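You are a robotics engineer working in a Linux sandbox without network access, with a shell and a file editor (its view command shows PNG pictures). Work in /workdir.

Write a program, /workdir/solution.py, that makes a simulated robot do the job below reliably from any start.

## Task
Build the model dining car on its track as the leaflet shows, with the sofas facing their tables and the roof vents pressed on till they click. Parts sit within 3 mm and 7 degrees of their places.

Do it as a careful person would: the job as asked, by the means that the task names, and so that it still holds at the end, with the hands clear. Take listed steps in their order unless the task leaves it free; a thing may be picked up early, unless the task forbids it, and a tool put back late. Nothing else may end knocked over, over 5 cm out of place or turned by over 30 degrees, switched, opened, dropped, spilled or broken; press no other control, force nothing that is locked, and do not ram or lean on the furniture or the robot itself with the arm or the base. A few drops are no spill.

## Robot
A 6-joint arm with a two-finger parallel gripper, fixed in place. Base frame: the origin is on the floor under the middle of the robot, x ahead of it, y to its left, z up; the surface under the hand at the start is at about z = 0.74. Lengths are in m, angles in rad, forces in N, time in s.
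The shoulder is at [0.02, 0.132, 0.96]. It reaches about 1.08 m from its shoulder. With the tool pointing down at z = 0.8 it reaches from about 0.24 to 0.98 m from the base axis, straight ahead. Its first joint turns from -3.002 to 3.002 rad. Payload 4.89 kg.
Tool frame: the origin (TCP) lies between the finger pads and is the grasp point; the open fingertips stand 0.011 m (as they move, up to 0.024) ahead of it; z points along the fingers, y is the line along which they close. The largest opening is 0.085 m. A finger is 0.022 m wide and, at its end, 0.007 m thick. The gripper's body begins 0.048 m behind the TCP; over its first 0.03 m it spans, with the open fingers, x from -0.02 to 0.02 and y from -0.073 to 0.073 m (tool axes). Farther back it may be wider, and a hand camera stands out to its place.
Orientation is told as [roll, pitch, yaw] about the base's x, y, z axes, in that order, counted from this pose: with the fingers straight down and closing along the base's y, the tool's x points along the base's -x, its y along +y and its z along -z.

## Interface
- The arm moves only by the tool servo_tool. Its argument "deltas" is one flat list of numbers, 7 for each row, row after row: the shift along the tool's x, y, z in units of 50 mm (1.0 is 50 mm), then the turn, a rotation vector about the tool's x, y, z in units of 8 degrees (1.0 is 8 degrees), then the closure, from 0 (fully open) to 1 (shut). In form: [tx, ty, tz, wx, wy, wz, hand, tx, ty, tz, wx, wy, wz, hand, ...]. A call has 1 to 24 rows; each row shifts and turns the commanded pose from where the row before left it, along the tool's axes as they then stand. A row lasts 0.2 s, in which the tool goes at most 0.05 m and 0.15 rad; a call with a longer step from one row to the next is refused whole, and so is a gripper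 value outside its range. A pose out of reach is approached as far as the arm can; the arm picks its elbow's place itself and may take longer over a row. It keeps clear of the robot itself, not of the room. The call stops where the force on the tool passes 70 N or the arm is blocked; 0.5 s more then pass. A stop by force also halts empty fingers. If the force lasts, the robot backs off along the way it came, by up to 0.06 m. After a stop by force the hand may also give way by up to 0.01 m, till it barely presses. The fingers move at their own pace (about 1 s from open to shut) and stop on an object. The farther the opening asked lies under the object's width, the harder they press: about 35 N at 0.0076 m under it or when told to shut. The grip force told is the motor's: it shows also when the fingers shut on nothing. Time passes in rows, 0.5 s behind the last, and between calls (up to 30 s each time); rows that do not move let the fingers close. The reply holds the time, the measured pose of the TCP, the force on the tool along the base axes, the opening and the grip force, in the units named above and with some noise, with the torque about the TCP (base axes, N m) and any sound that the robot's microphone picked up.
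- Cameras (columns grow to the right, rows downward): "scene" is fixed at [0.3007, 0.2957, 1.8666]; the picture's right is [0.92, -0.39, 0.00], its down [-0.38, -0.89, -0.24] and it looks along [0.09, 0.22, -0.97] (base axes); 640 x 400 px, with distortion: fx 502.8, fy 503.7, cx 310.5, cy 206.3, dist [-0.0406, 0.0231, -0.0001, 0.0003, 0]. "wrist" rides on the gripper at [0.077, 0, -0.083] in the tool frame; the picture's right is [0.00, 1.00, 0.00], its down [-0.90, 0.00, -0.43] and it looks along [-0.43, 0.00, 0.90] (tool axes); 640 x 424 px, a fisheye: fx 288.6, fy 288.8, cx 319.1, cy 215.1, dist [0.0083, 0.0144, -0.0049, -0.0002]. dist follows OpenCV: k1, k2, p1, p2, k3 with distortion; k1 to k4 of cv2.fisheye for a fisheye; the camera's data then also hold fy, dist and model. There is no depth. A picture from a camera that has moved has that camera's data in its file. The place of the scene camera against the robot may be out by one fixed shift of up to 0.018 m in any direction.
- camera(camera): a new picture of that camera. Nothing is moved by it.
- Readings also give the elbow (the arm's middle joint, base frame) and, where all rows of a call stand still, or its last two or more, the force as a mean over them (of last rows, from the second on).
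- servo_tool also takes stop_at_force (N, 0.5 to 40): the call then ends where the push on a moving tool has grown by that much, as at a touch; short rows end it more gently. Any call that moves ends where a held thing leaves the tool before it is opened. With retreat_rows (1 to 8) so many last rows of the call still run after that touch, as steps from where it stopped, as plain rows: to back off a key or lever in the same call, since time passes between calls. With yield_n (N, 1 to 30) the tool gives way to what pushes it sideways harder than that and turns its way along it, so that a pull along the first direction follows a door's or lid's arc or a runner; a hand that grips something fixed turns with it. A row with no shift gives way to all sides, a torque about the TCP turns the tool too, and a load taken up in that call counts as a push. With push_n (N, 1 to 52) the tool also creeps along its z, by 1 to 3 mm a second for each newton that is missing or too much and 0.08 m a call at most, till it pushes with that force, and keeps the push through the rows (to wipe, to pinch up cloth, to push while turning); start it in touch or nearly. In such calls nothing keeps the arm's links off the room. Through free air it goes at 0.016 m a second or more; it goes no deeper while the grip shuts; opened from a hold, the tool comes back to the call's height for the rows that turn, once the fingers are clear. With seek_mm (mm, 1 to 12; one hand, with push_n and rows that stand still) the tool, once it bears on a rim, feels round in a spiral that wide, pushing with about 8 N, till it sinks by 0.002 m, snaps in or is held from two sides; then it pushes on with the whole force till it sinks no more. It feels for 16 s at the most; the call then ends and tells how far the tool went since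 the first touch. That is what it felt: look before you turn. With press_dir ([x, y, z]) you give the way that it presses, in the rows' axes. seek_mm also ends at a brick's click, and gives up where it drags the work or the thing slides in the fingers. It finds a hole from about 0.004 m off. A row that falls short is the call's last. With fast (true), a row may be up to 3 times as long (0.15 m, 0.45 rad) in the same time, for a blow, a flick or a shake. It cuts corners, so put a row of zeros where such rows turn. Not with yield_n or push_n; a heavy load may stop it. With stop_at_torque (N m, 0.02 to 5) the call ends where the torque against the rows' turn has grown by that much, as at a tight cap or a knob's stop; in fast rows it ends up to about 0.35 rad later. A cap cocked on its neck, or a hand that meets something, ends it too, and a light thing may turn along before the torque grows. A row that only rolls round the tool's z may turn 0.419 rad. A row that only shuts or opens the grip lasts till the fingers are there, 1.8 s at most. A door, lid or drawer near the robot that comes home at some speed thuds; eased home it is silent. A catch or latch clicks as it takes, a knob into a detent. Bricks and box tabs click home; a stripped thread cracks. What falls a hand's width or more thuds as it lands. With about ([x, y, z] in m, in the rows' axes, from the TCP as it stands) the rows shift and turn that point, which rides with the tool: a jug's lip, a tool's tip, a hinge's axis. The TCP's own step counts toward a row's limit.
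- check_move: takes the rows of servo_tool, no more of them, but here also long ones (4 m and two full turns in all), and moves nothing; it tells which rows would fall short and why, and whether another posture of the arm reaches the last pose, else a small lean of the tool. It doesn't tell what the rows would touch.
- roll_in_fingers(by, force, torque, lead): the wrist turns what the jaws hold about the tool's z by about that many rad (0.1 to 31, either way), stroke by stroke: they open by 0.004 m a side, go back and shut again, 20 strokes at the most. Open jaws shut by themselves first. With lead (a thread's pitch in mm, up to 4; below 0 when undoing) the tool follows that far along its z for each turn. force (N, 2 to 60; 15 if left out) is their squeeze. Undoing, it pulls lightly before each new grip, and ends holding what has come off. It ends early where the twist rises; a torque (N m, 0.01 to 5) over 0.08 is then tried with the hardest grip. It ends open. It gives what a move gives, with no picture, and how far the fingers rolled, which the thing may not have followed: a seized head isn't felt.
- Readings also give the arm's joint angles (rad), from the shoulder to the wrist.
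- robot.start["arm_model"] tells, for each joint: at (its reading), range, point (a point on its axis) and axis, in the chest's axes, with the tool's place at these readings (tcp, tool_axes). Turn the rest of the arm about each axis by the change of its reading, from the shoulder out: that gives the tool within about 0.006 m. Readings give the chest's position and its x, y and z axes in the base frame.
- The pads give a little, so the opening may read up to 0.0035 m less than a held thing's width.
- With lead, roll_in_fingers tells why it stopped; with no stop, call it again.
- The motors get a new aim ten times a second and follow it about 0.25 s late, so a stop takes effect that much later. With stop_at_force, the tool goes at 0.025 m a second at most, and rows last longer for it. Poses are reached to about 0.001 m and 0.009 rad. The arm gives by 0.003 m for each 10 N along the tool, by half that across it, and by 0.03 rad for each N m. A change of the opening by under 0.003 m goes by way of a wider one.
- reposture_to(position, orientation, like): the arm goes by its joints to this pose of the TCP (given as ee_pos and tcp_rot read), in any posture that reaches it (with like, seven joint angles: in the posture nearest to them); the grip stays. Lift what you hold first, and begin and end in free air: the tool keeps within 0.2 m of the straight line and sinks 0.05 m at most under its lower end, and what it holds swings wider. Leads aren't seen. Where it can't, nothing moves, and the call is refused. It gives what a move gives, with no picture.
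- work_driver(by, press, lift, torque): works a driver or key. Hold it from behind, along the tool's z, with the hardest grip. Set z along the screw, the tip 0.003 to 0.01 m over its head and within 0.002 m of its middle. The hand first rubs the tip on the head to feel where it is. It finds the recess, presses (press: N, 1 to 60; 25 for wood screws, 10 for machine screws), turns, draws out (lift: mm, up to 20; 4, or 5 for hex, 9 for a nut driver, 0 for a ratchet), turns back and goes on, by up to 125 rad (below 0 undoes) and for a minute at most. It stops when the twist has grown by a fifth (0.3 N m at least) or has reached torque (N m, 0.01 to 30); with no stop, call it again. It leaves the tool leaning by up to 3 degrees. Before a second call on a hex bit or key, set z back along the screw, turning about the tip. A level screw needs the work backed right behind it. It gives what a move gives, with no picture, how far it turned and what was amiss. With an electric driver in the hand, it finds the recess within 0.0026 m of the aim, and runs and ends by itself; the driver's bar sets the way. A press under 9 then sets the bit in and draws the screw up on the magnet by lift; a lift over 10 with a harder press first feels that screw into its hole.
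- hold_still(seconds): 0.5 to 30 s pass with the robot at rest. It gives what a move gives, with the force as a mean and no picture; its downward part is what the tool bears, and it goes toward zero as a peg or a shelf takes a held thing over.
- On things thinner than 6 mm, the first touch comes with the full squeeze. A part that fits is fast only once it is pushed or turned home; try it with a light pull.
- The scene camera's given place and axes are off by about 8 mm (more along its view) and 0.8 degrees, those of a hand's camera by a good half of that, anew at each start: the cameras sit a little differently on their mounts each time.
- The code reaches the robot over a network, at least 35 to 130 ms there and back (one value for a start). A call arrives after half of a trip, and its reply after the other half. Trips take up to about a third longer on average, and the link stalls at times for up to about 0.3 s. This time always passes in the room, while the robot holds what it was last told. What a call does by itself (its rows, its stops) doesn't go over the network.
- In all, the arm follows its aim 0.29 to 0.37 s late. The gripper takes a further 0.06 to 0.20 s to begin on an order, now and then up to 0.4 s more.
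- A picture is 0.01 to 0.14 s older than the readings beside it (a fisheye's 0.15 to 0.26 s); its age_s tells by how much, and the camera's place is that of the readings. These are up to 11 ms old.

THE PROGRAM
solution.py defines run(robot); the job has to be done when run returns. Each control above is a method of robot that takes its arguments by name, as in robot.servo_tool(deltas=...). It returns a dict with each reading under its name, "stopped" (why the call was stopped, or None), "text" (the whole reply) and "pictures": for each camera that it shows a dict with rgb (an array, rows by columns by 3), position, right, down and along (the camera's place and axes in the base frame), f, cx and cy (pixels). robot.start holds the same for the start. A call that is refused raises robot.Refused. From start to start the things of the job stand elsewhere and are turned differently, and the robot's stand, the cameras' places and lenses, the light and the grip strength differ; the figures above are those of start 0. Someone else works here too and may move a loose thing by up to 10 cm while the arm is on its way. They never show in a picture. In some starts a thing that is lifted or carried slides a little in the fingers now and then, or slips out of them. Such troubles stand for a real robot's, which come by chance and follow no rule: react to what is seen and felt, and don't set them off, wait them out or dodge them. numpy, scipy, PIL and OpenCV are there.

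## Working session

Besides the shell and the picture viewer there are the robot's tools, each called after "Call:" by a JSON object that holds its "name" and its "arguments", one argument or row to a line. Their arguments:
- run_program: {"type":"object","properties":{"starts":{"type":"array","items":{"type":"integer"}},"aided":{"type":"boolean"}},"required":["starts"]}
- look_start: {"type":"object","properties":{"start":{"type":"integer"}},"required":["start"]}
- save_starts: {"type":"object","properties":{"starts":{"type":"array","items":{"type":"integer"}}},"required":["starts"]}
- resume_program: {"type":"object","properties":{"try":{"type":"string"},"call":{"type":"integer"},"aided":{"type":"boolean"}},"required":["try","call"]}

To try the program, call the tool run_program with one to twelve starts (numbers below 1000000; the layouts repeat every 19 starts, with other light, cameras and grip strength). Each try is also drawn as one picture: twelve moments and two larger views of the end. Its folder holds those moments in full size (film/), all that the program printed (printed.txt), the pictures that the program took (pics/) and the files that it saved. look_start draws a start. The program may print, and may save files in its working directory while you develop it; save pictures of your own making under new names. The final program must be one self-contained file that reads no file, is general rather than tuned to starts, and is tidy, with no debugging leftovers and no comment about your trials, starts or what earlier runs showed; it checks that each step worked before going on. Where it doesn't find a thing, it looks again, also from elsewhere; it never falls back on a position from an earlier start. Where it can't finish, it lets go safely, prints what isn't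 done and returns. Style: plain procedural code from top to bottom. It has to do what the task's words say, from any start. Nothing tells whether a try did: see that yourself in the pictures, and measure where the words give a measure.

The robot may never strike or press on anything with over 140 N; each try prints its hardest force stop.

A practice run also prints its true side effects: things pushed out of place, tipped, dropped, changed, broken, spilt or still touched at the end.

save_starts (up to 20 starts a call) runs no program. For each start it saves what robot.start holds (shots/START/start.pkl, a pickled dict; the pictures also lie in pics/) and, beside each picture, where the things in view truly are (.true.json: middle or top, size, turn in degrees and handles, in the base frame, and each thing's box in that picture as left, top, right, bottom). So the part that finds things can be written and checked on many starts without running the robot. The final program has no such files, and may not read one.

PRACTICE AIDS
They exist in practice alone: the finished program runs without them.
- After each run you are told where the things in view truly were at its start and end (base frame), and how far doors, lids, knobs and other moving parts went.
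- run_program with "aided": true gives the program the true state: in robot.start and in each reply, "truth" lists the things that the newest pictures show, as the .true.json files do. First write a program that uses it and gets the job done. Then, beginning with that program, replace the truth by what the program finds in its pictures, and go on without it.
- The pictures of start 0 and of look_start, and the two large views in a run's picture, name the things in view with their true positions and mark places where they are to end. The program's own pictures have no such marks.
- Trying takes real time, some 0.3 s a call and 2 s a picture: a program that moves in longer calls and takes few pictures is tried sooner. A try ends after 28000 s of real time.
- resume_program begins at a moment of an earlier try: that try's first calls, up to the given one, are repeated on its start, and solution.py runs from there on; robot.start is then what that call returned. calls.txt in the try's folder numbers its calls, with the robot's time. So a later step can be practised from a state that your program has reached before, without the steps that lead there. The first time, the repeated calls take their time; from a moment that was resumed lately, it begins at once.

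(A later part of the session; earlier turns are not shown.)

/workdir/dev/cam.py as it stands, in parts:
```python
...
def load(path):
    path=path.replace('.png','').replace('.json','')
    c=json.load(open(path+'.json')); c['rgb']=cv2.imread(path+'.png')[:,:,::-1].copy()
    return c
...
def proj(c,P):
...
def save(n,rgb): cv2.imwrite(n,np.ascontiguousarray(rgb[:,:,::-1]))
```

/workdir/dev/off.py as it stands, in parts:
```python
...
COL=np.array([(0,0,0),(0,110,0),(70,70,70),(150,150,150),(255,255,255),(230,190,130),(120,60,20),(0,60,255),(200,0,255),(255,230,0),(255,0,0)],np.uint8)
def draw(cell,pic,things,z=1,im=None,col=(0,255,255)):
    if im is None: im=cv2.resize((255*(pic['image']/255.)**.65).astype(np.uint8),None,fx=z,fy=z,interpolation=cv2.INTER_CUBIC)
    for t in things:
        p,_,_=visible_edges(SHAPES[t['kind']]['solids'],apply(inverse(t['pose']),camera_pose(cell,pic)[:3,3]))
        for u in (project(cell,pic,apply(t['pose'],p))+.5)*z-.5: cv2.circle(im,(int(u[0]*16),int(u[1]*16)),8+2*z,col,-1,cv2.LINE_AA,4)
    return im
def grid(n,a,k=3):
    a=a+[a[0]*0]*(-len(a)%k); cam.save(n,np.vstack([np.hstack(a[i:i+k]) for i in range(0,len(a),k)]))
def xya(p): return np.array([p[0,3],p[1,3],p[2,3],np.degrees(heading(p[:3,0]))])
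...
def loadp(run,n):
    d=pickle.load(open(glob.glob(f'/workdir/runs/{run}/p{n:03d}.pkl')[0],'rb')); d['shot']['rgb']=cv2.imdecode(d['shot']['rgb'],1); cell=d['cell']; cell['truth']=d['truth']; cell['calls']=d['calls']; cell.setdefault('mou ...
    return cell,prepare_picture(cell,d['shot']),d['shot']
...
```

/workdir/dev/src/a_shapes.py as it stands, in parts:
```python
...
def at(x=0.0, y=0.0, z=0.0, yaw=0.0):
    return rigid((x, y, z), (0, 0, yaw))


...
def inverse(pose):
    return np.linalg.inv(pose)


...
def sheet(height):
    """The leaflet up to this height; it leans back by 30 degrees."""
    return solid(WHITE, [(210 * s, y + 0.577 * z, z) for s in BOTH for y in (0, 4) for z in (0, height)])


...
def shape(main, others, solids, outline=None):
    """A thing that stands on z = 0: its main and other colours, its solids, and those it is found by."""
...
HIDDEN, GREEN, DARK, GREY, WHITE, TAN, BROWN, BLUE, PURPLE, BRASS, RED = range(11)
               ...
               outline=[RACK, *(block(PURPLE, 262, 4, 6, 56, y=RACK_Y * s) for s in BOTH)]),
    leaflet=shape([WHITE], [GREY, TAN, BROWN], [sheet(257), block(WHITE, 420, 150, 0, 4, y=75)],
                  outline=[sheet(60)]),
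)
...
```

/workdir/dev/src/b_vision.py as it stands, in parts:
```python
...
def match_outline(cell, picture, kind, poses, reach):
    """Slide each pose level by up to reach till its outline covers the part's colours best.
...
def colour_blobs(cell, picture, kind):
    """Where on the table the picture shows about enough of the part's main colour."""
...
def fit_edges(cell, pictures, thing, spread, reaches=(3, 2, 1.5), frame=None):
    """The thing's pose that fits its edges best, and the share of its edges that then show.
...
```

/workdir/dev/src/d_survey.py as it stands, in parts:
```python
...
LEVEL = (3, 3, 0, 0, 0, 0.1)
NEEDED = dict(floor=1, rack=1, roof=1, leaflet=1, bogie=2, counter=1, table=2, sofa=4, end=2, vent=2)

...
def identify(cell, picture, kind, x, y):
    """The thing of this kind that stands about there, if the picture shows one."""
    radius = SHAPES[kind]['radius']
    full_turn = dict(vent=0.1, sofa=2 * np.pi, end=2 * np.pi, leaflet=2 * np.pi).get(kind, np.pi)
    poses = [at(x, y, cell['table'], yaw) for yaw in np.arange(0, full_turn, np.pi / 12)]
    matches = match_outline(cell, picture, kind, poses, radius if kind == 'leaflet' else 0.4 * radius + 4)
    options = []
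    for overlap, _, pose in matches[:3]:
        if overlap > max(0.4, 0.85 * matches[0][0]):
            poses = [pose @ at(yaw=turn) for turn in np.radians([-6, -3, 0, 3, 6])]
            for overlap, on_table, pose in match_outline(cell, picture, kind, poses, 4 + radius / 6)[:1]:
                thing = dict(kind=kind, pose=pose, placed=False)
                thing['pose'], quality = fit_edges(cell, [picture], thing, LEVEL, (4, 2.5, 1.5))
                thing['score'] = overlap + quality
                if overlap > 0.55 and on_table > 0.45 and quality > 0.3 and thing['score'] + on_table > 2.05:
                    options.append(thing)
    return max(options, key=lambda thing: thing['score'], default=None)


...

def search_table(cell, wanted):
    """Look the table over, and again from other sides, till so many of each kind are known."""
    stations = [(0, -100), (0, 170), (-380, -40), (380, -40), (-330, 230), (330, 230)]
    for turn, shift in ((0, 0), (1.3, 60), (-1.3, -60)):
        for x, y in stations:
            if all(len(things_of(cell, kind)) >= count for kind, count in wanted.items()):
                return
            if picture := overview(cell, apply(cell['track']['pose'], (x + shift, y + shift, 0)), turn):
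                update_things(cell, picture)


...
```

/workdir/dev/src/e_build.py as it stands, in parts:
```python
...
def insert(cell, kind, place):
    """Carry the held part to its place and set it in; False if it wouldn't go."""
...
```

View /workdir/runs/013_start0/film.png

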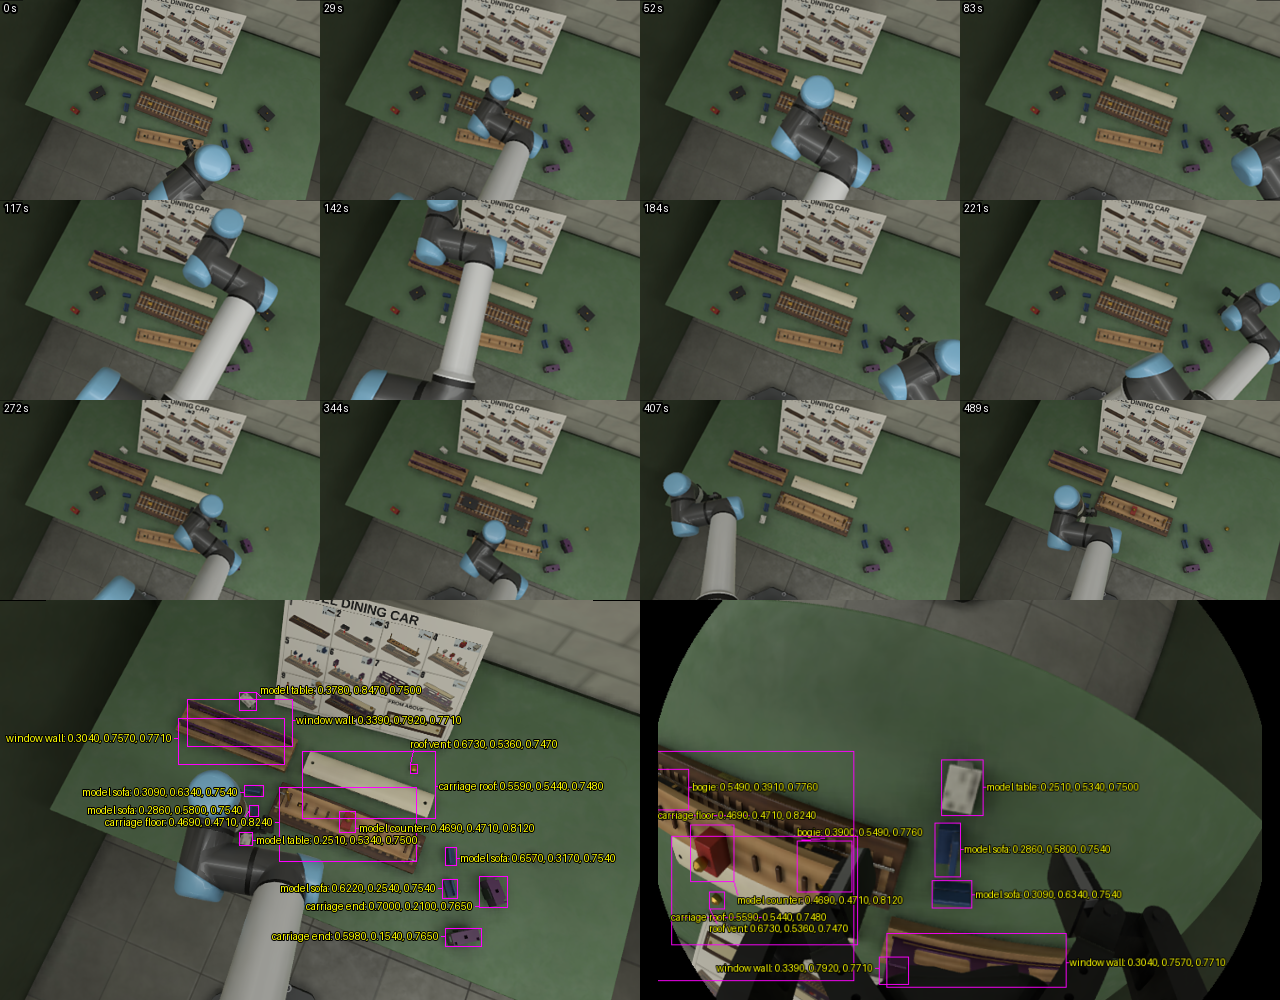

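```bash
cd /workdir; cat > dev/lay.py <<'E'
import json,glob,numpy as np,pickle
L={}
for s in range(39):
    for f in glob.glob(f'/workdir/shots/{s}/pics/*.true.json'):
        for t in json.load(open(f))['things']:
            l=L.setdefault(s%19,[])
            if 'centre' not in t: print(t); continue
            if not any(u['name']==t['name'] and np.linalg.norm(np.array(u['centre'])-t['centre'])<.01 for u in l): l.append(t)
pickle.dump(L,open('/workdir/dev/lay.pkl','wb'))
for k in sorted(L):
    print(k,len(L[k]),sorted(set(t['name'] for t in L[k])-{'bogie','carriage floor','model sofa','model table','model counter','carriage end','window wall','carriage roof','roof vent'}),
      [(t['name'],round(np.hypot(*t['centre'][:2]),3),round((t['yaw']-np.degrees(np.arctan2(t['centre'][1],t['centre'][0]))+90)%180-90)) for t in L[k] if np.hypot(*t['centre'][:2])>.93], 'rmin %.2f'%min(np.hypot(*t['centre'][:2]) for t in L[k]))
E
python dev/lay.py | sed 's/np.float64//g'; cat dev/v2.py | head -60
```

```text
0 16 [] [] rmin 0.55
1 16 [] [] rmin 0.47
2 16 [] [] rmin 0.48
3 16 [] [('window wall', (0.943), 63)] rmin 0.53
4 16 [] [('model sofa', (0.935), -80)] rmin 0.50
5 16 [] [('model table', (0.957), 83)] rmin 0.55
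6 16 [] [] rmin 0.41
7 16 [] [('model table', (0.963), 30), ('model table', (0.996), 87), ('carriage end', (0.937), 67)] rmin 0.49
8 16 [] [('model sofa', (0.981), -37)] rmin 0.56
9 16 [] [('carriage end', (0.933), 16)] rmin 0.44
10 16 [] [] rmin 0.38
11 16 [] [] rmin 0.43
12 16 [] [('model table', (1.013), -28), ('window wall', (0.941), 65)] rmin 0.55
13 16 [] [] rmin 0.53
14 16 [] [] rmin 0.43
15 16 [] [('bogie', (0.973), 0), ('model sofa', (1.061), 42)] rmin 0.58
16 16 [] [] rmin 0.39
17 16 [] [] rmin 0.50
18 16 [] [('model sofa', (0.977), 51)] rmin 0.49
from cam import *
def ax(c,yaw,s,z): return [c[0]+s*np.cos(np.radians(yaw)),c[1]+s*np.sin(np.radians(yaw)),z]
F=(0.405,0.365)
def tile(n,t,h,size=600,g=0.7,top=False):
    c=pickle.load(open(f'../runs/005_start0/{n}.pkl','rb'))
    im=pinhole(c,t,h,size,up=[0,0,1] if not top else None)
    im=(255*(im/255.)**g).astype(np.uint8)
    cv2.putText(im,n,(5,20),0,0.6,(255,255,0),1); return im
def grid(n,a): save(n,np.vstack([np.hstack(a[i:i+3]) for i in range(0,len(a),3)]))
grid('/tmp/a.png',[tile('floorA0',ax(F,146,0.12,0.78),.055),tile('floorA1',ax(F,146,0.12,0.78),.055),tile('floorAs0',ax(F,146,0.12,0.78),.055),tile('floorM0',ax(F,146,0.02,0.75),.05),tile('floorMs0',ax(F,146,0.05,0.75),.05),tile('floorBt0',ax(F,146,-0.12,0.77),.05,top=True)])
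A=[0.3842,0.5506,0.76]
grid('/tmp/b.png',[tile('trackA0',A,.055),tile('trackA1',A,.055),tile('trackAs0',A,.055),tile('trackAs1',A,.055),tile('trackAt0',A,.055,top=True),tile('trackM0',[0.465,0.47,0.76],.1)])
B=ax((0.559,0.544),-44,0.135,0.75); V=[0.8225,0.2388,0.748]; W=ax((0.304,0.757),-45,0.12,0.771)
grid('/tmp/c.png',[tile('roofB0',B,.045),tile('roofB1',B,.045),tile('vent0',V,.02),tile('vents0',V,.02),tile('wallM0',[0.304,0.757,0.771],.15),tile('wallB0',W,.05),tile('wallB1',W,.05),tile('wallBt0',ax((0.32,0.775),-45,0.12,0.771),.06),tile('roofBs0',B,.05)])
```

```bash
cd /workdir; cat > /tmp/t2.py <<'E'
import sys; sys.path.insert(0,'/workdir/dev')
from cam import *
L=pickle.load(open('/workdir/dev/lay.pkl','rb'))
ims=[]
for s in range(19):
    c=load(f'/workdir/shots/{s}/pics/000_scene')
    T=np.mean([t['centre'] for t in L[s]],axis=0); az=np.arctan2(T[1],T[0])
    u,v=np.meshgrid(np.linspace(.7,-.7,400),np.linspace(1.3,.25,300))
    P=np.c_[(v*np.cos(az)-u*np.sin(az)).ravel(),(v*np.sin(az)+u*np.cos(az)).ravel(),np.full(u.size,.74)]
    uv=proj(c,P).reshape(300,400,2).astype(np.float32)
    im=cv2.remap(c['rgb'],uv,None,cv2.INTER_LINEAR); im=(255*(im/255.)**.65).astype(np.uint8)
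    r=np.hypot(u,v); im[abs(r-.95)<.002]=(255,0,0)
    cv2.putText(im,'%d az %.0f'%(s,np.degrees(az)),(5,290),0,.6,(255,255,0),2); ims.append(im)
ims.append(ims[0]*0)
save('/tmp/a.png',np.vstack([np.hstack(ims[i:i+4]) for i in range(0,20,4)]))
E
python /tmp/t2.py
```

```text
(no output)
```

View /tmp/a.png

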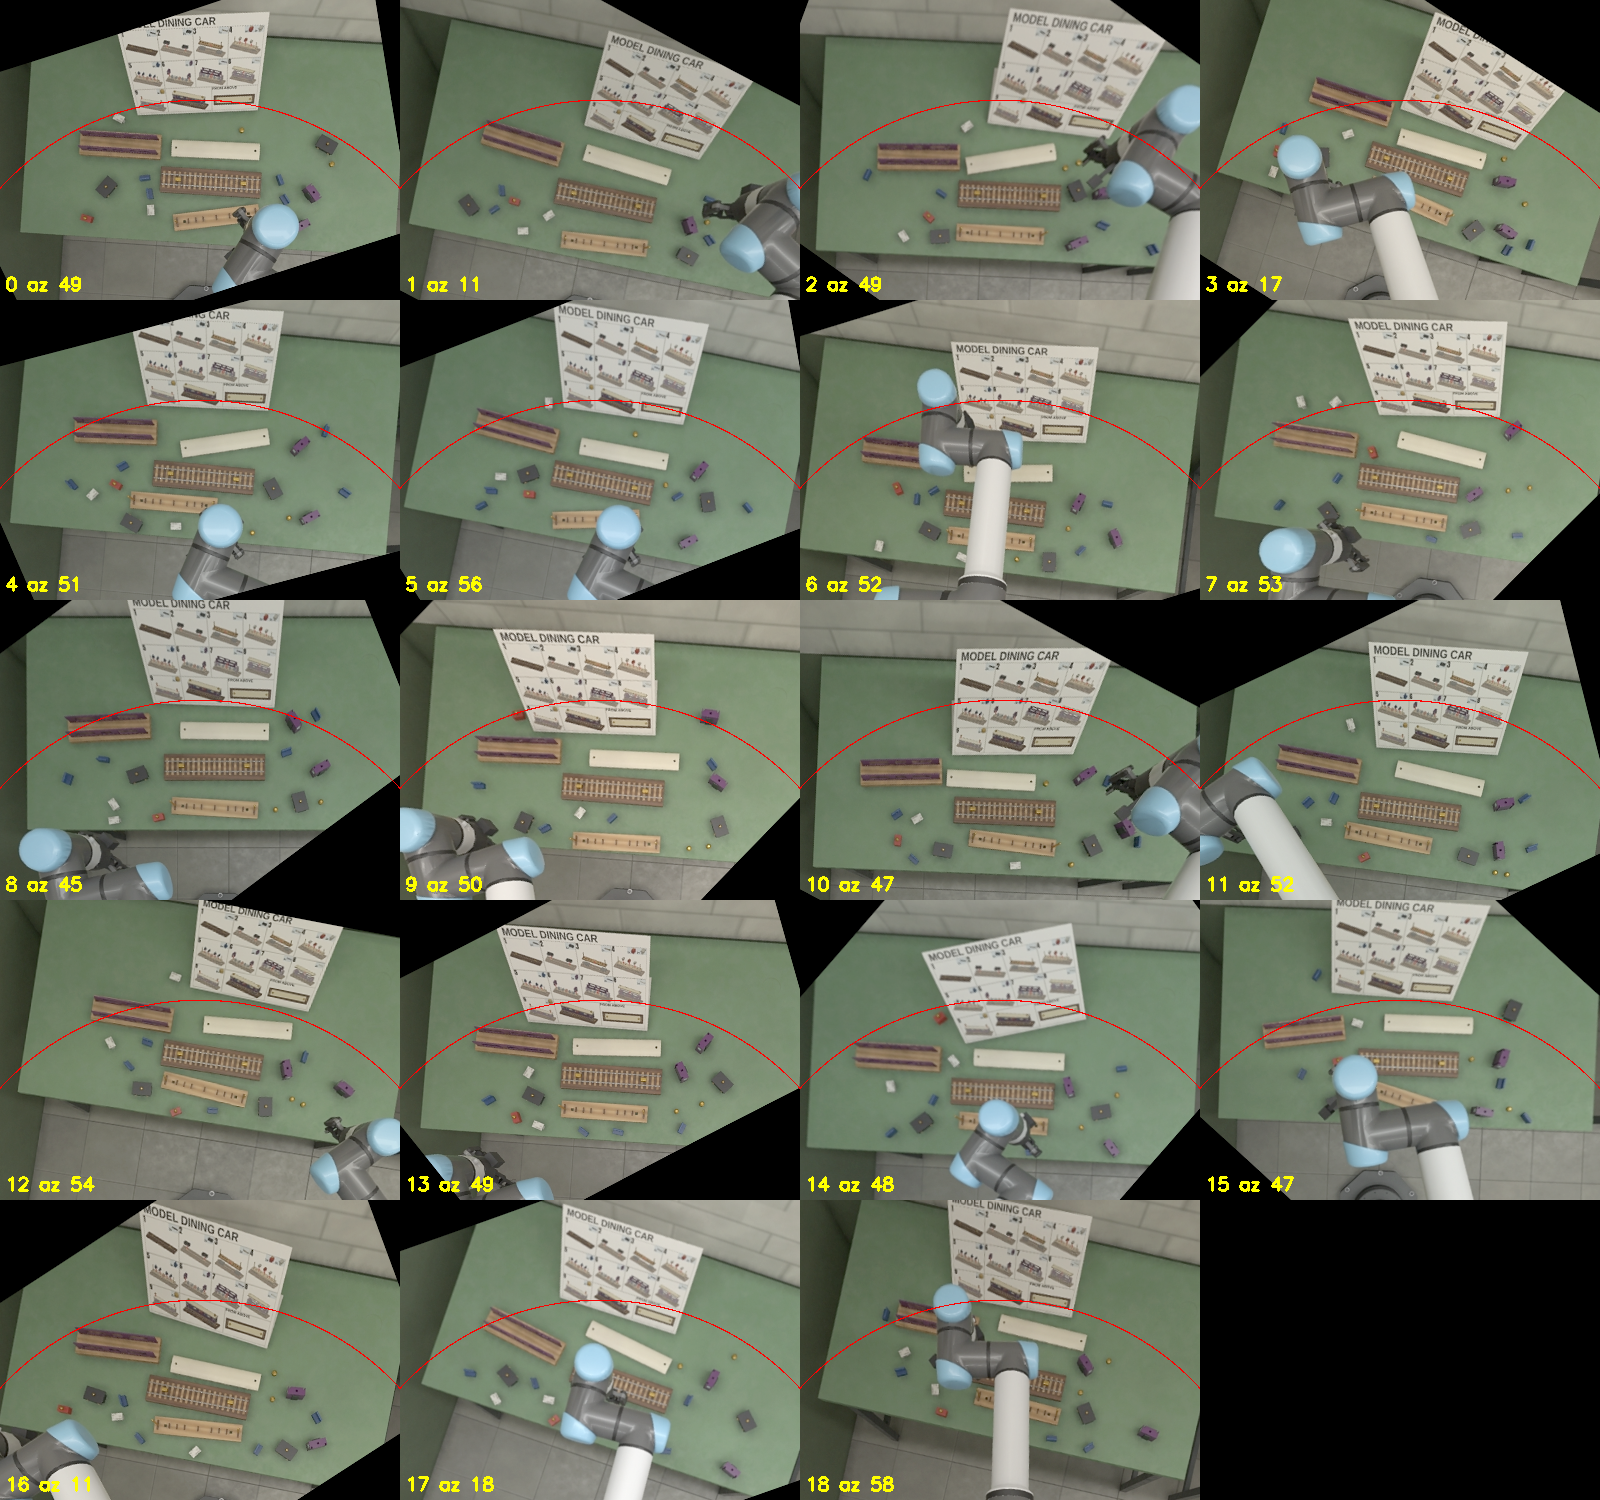

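```bash
cd /workdir; cat > /tmp/t1.py <<'E'
exec(open('/workdir/dev/off.py').read())
ims=[]
for n in (10,11,14,17):
    cell,pic,shot=loadp('012_start0',n)
    ims.append(draw(cell,pic,[])); ims.append(COL[pic['labels']])
    print(colour_blobs(cell,pic,'leaflet'))
grid('/tmp/a.png',ims,2)
E
python /tmp/t1.py
```

```text
[[467.7   80.63]]
[[692.82 764.57]]
[[734.89 742.91]]
[[904.94 852.47]]
```

View /tmp/a.png

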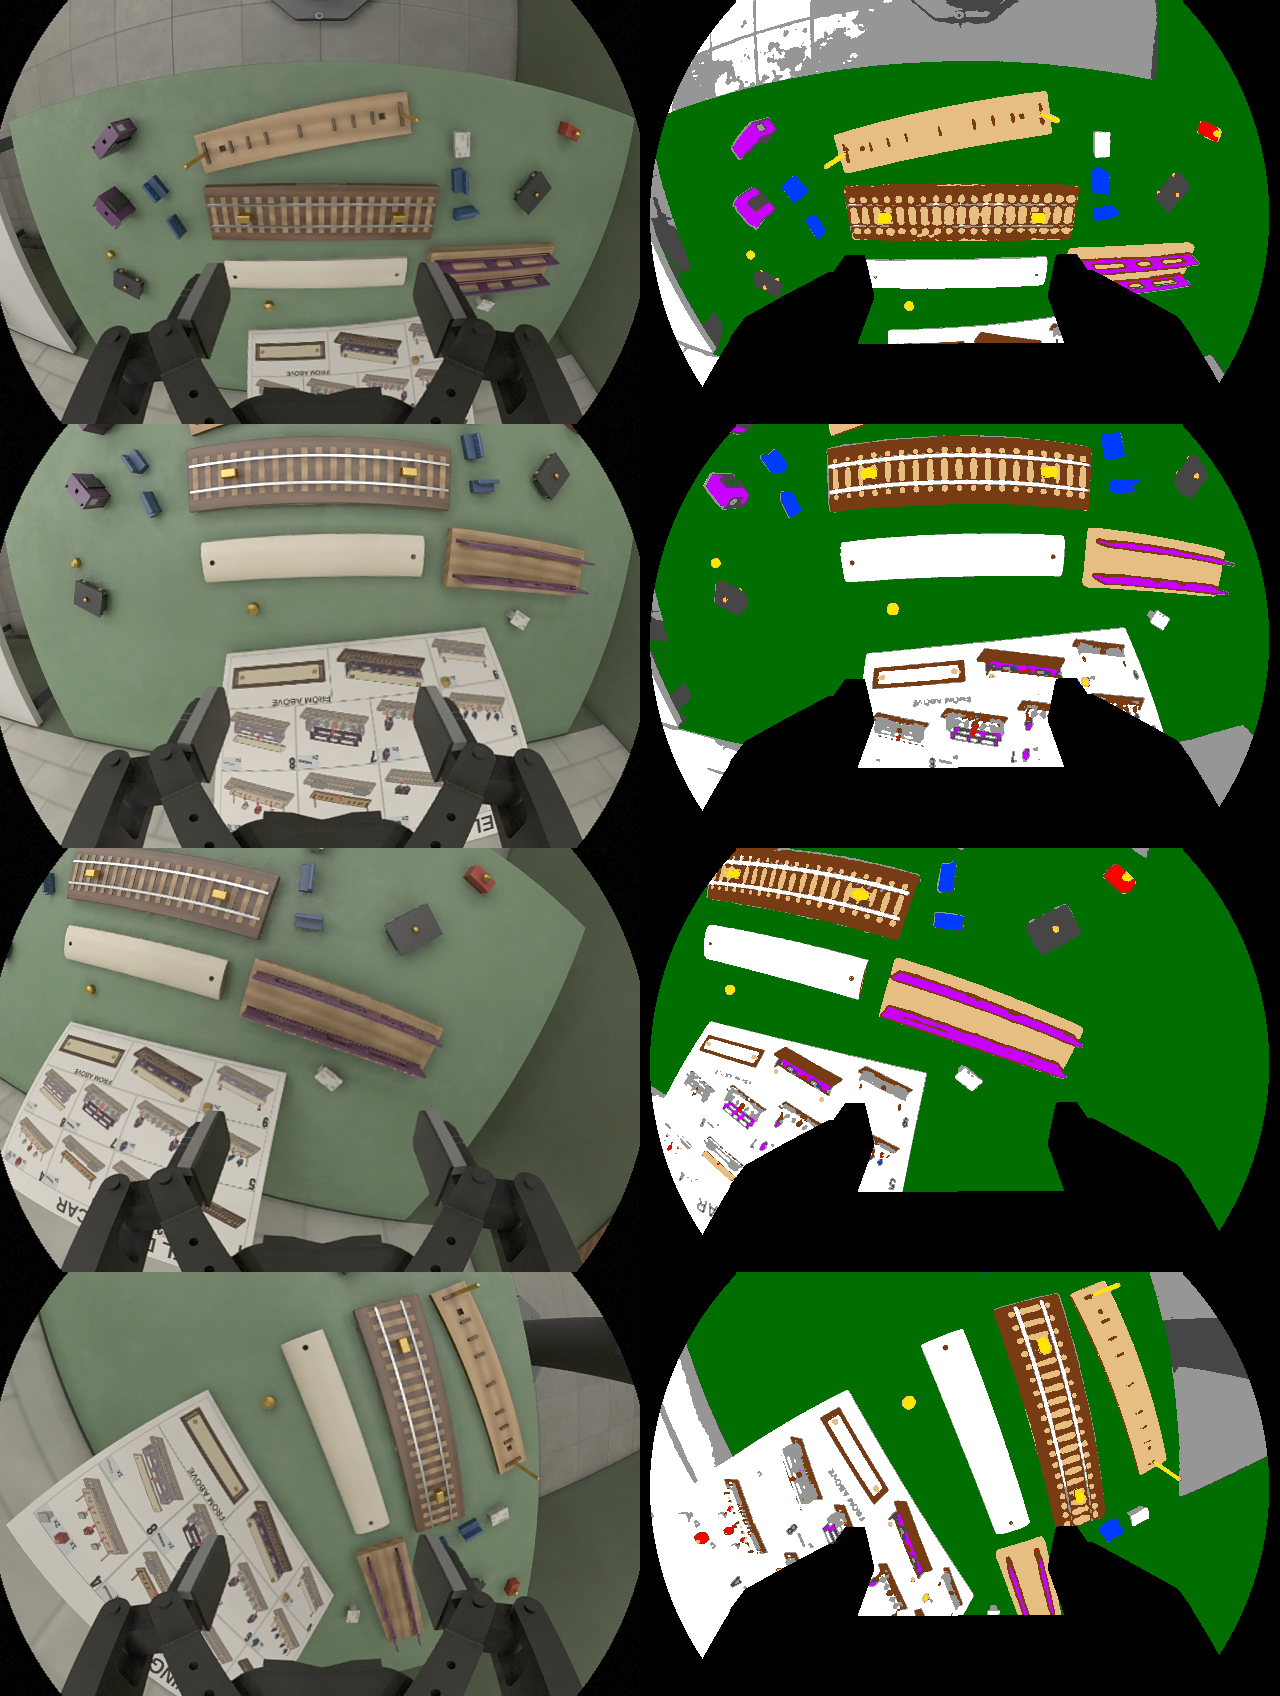

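```bash
cd /workdir; python - <<'E'
p='/workdir/dev/src/a_shapes.py'; s=open(p).read()
s=s.replace("outline=[sheet(60)])","outline=[sheet(110)])").replace("leaflet=shape([WHITE], [GREY, TAN, BROWN],","leaflet=shape([WHITE], [GREY, TAN, BROWN, PURPLE, RED, BLUE],")
open(p,'w').write(s)
p='/workdir/dev/src/d_survey.py'; s=open(p).read()
s=s.replace("NEEDED = dict(floor=1, rack=1, roof=1, leaflet=1, bogie=2,","NEEDED = dict(floor=1, rack=1, roof=1, bogie=2,")
s=s.replace("full_turn = dict(vent=0.1, sofa=2 * np.pi, end=2 * np.pi, leaflet=2 * np.pi).get(kind, np.pi)","full_turn = dict(vent=0.1, sofa=2 * np.pi, end=2 * np.pi).get(kind, np.pi)")
s=s.replace("radius if kind == 'leaflet' else 0.4 * radius + 4)","0.4 * radius + 4)")
s=s.replace('''def search_table(cell, wanted):''','''def leaflet_in(cell, picture):
    """The leaflet, which leans behind the track and faces it, if the picture shows it."""
    pose = cell['track']['pose'] @ at(y=260)
    for turns, reach in ((np.arange(-40, 41, 5), 150), (np.arange(-6, 7), 40), (np.arange(-2, 2.1, 0.5), 12)):
        matches = match_outline(cell, picture, 'leaflet', [pose @ at(yaw=turn) for turn in np.radians(turns)], reach)
        if not matches:
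            return None
        overlap, _, pose = matches[0]
    leaflet = dict(kind='leaflet', pose=pose, placed=False, score=overlap)
    leaflet['pose'], quality = fit_edges(cell, [picture], leaflet, LEVEL, (6, 4, 2.5))
    print(overlap, quality)
    return leaflet if overlap > 0.6 else None


def search_table(cell, wanted):''')
open(p,'w').write(s)
E
cat > /tmp/t1.py <<'E'
exec(open('/workdir/dev/off.py').read())
ims=[]
for n in (10,11,14,15,17,21):
    cell,pic,shot=loadp('012_start0',n)
    t0=time.time(); l=leaflet_in(cell,pic); print(n,l and xya(inverse(cell['track']['pose'])@l['pose']),time.time()-t0)
    ims.append(draw(cell,pic,[l] if l else []))
grid('/tmp/a.png',ims,2)
E
python /tmp/t1.py
```

```text
0.4369599 0.6936936936936937
10 None 0.521031379699707
0.80184996 0.683698296836983
11 [-65.16 244.25  -0.     5.85] 0.48348402976989746
0.8034947 0.7505444883196443
14 [-60.89 244.63  -0.     5.87] 0.4421525001525879
0.81996673 0.6985915492957746
15 [-61.68 245.76  -0.     5.81] 0.4876258373260498
0.80750024 0.6356275303643725
17 [-60.81 244.73  -0.     5.81] 0.49457764625549316
0.56132835 0.40277201553084413
21 None 0.5417640209197998
```

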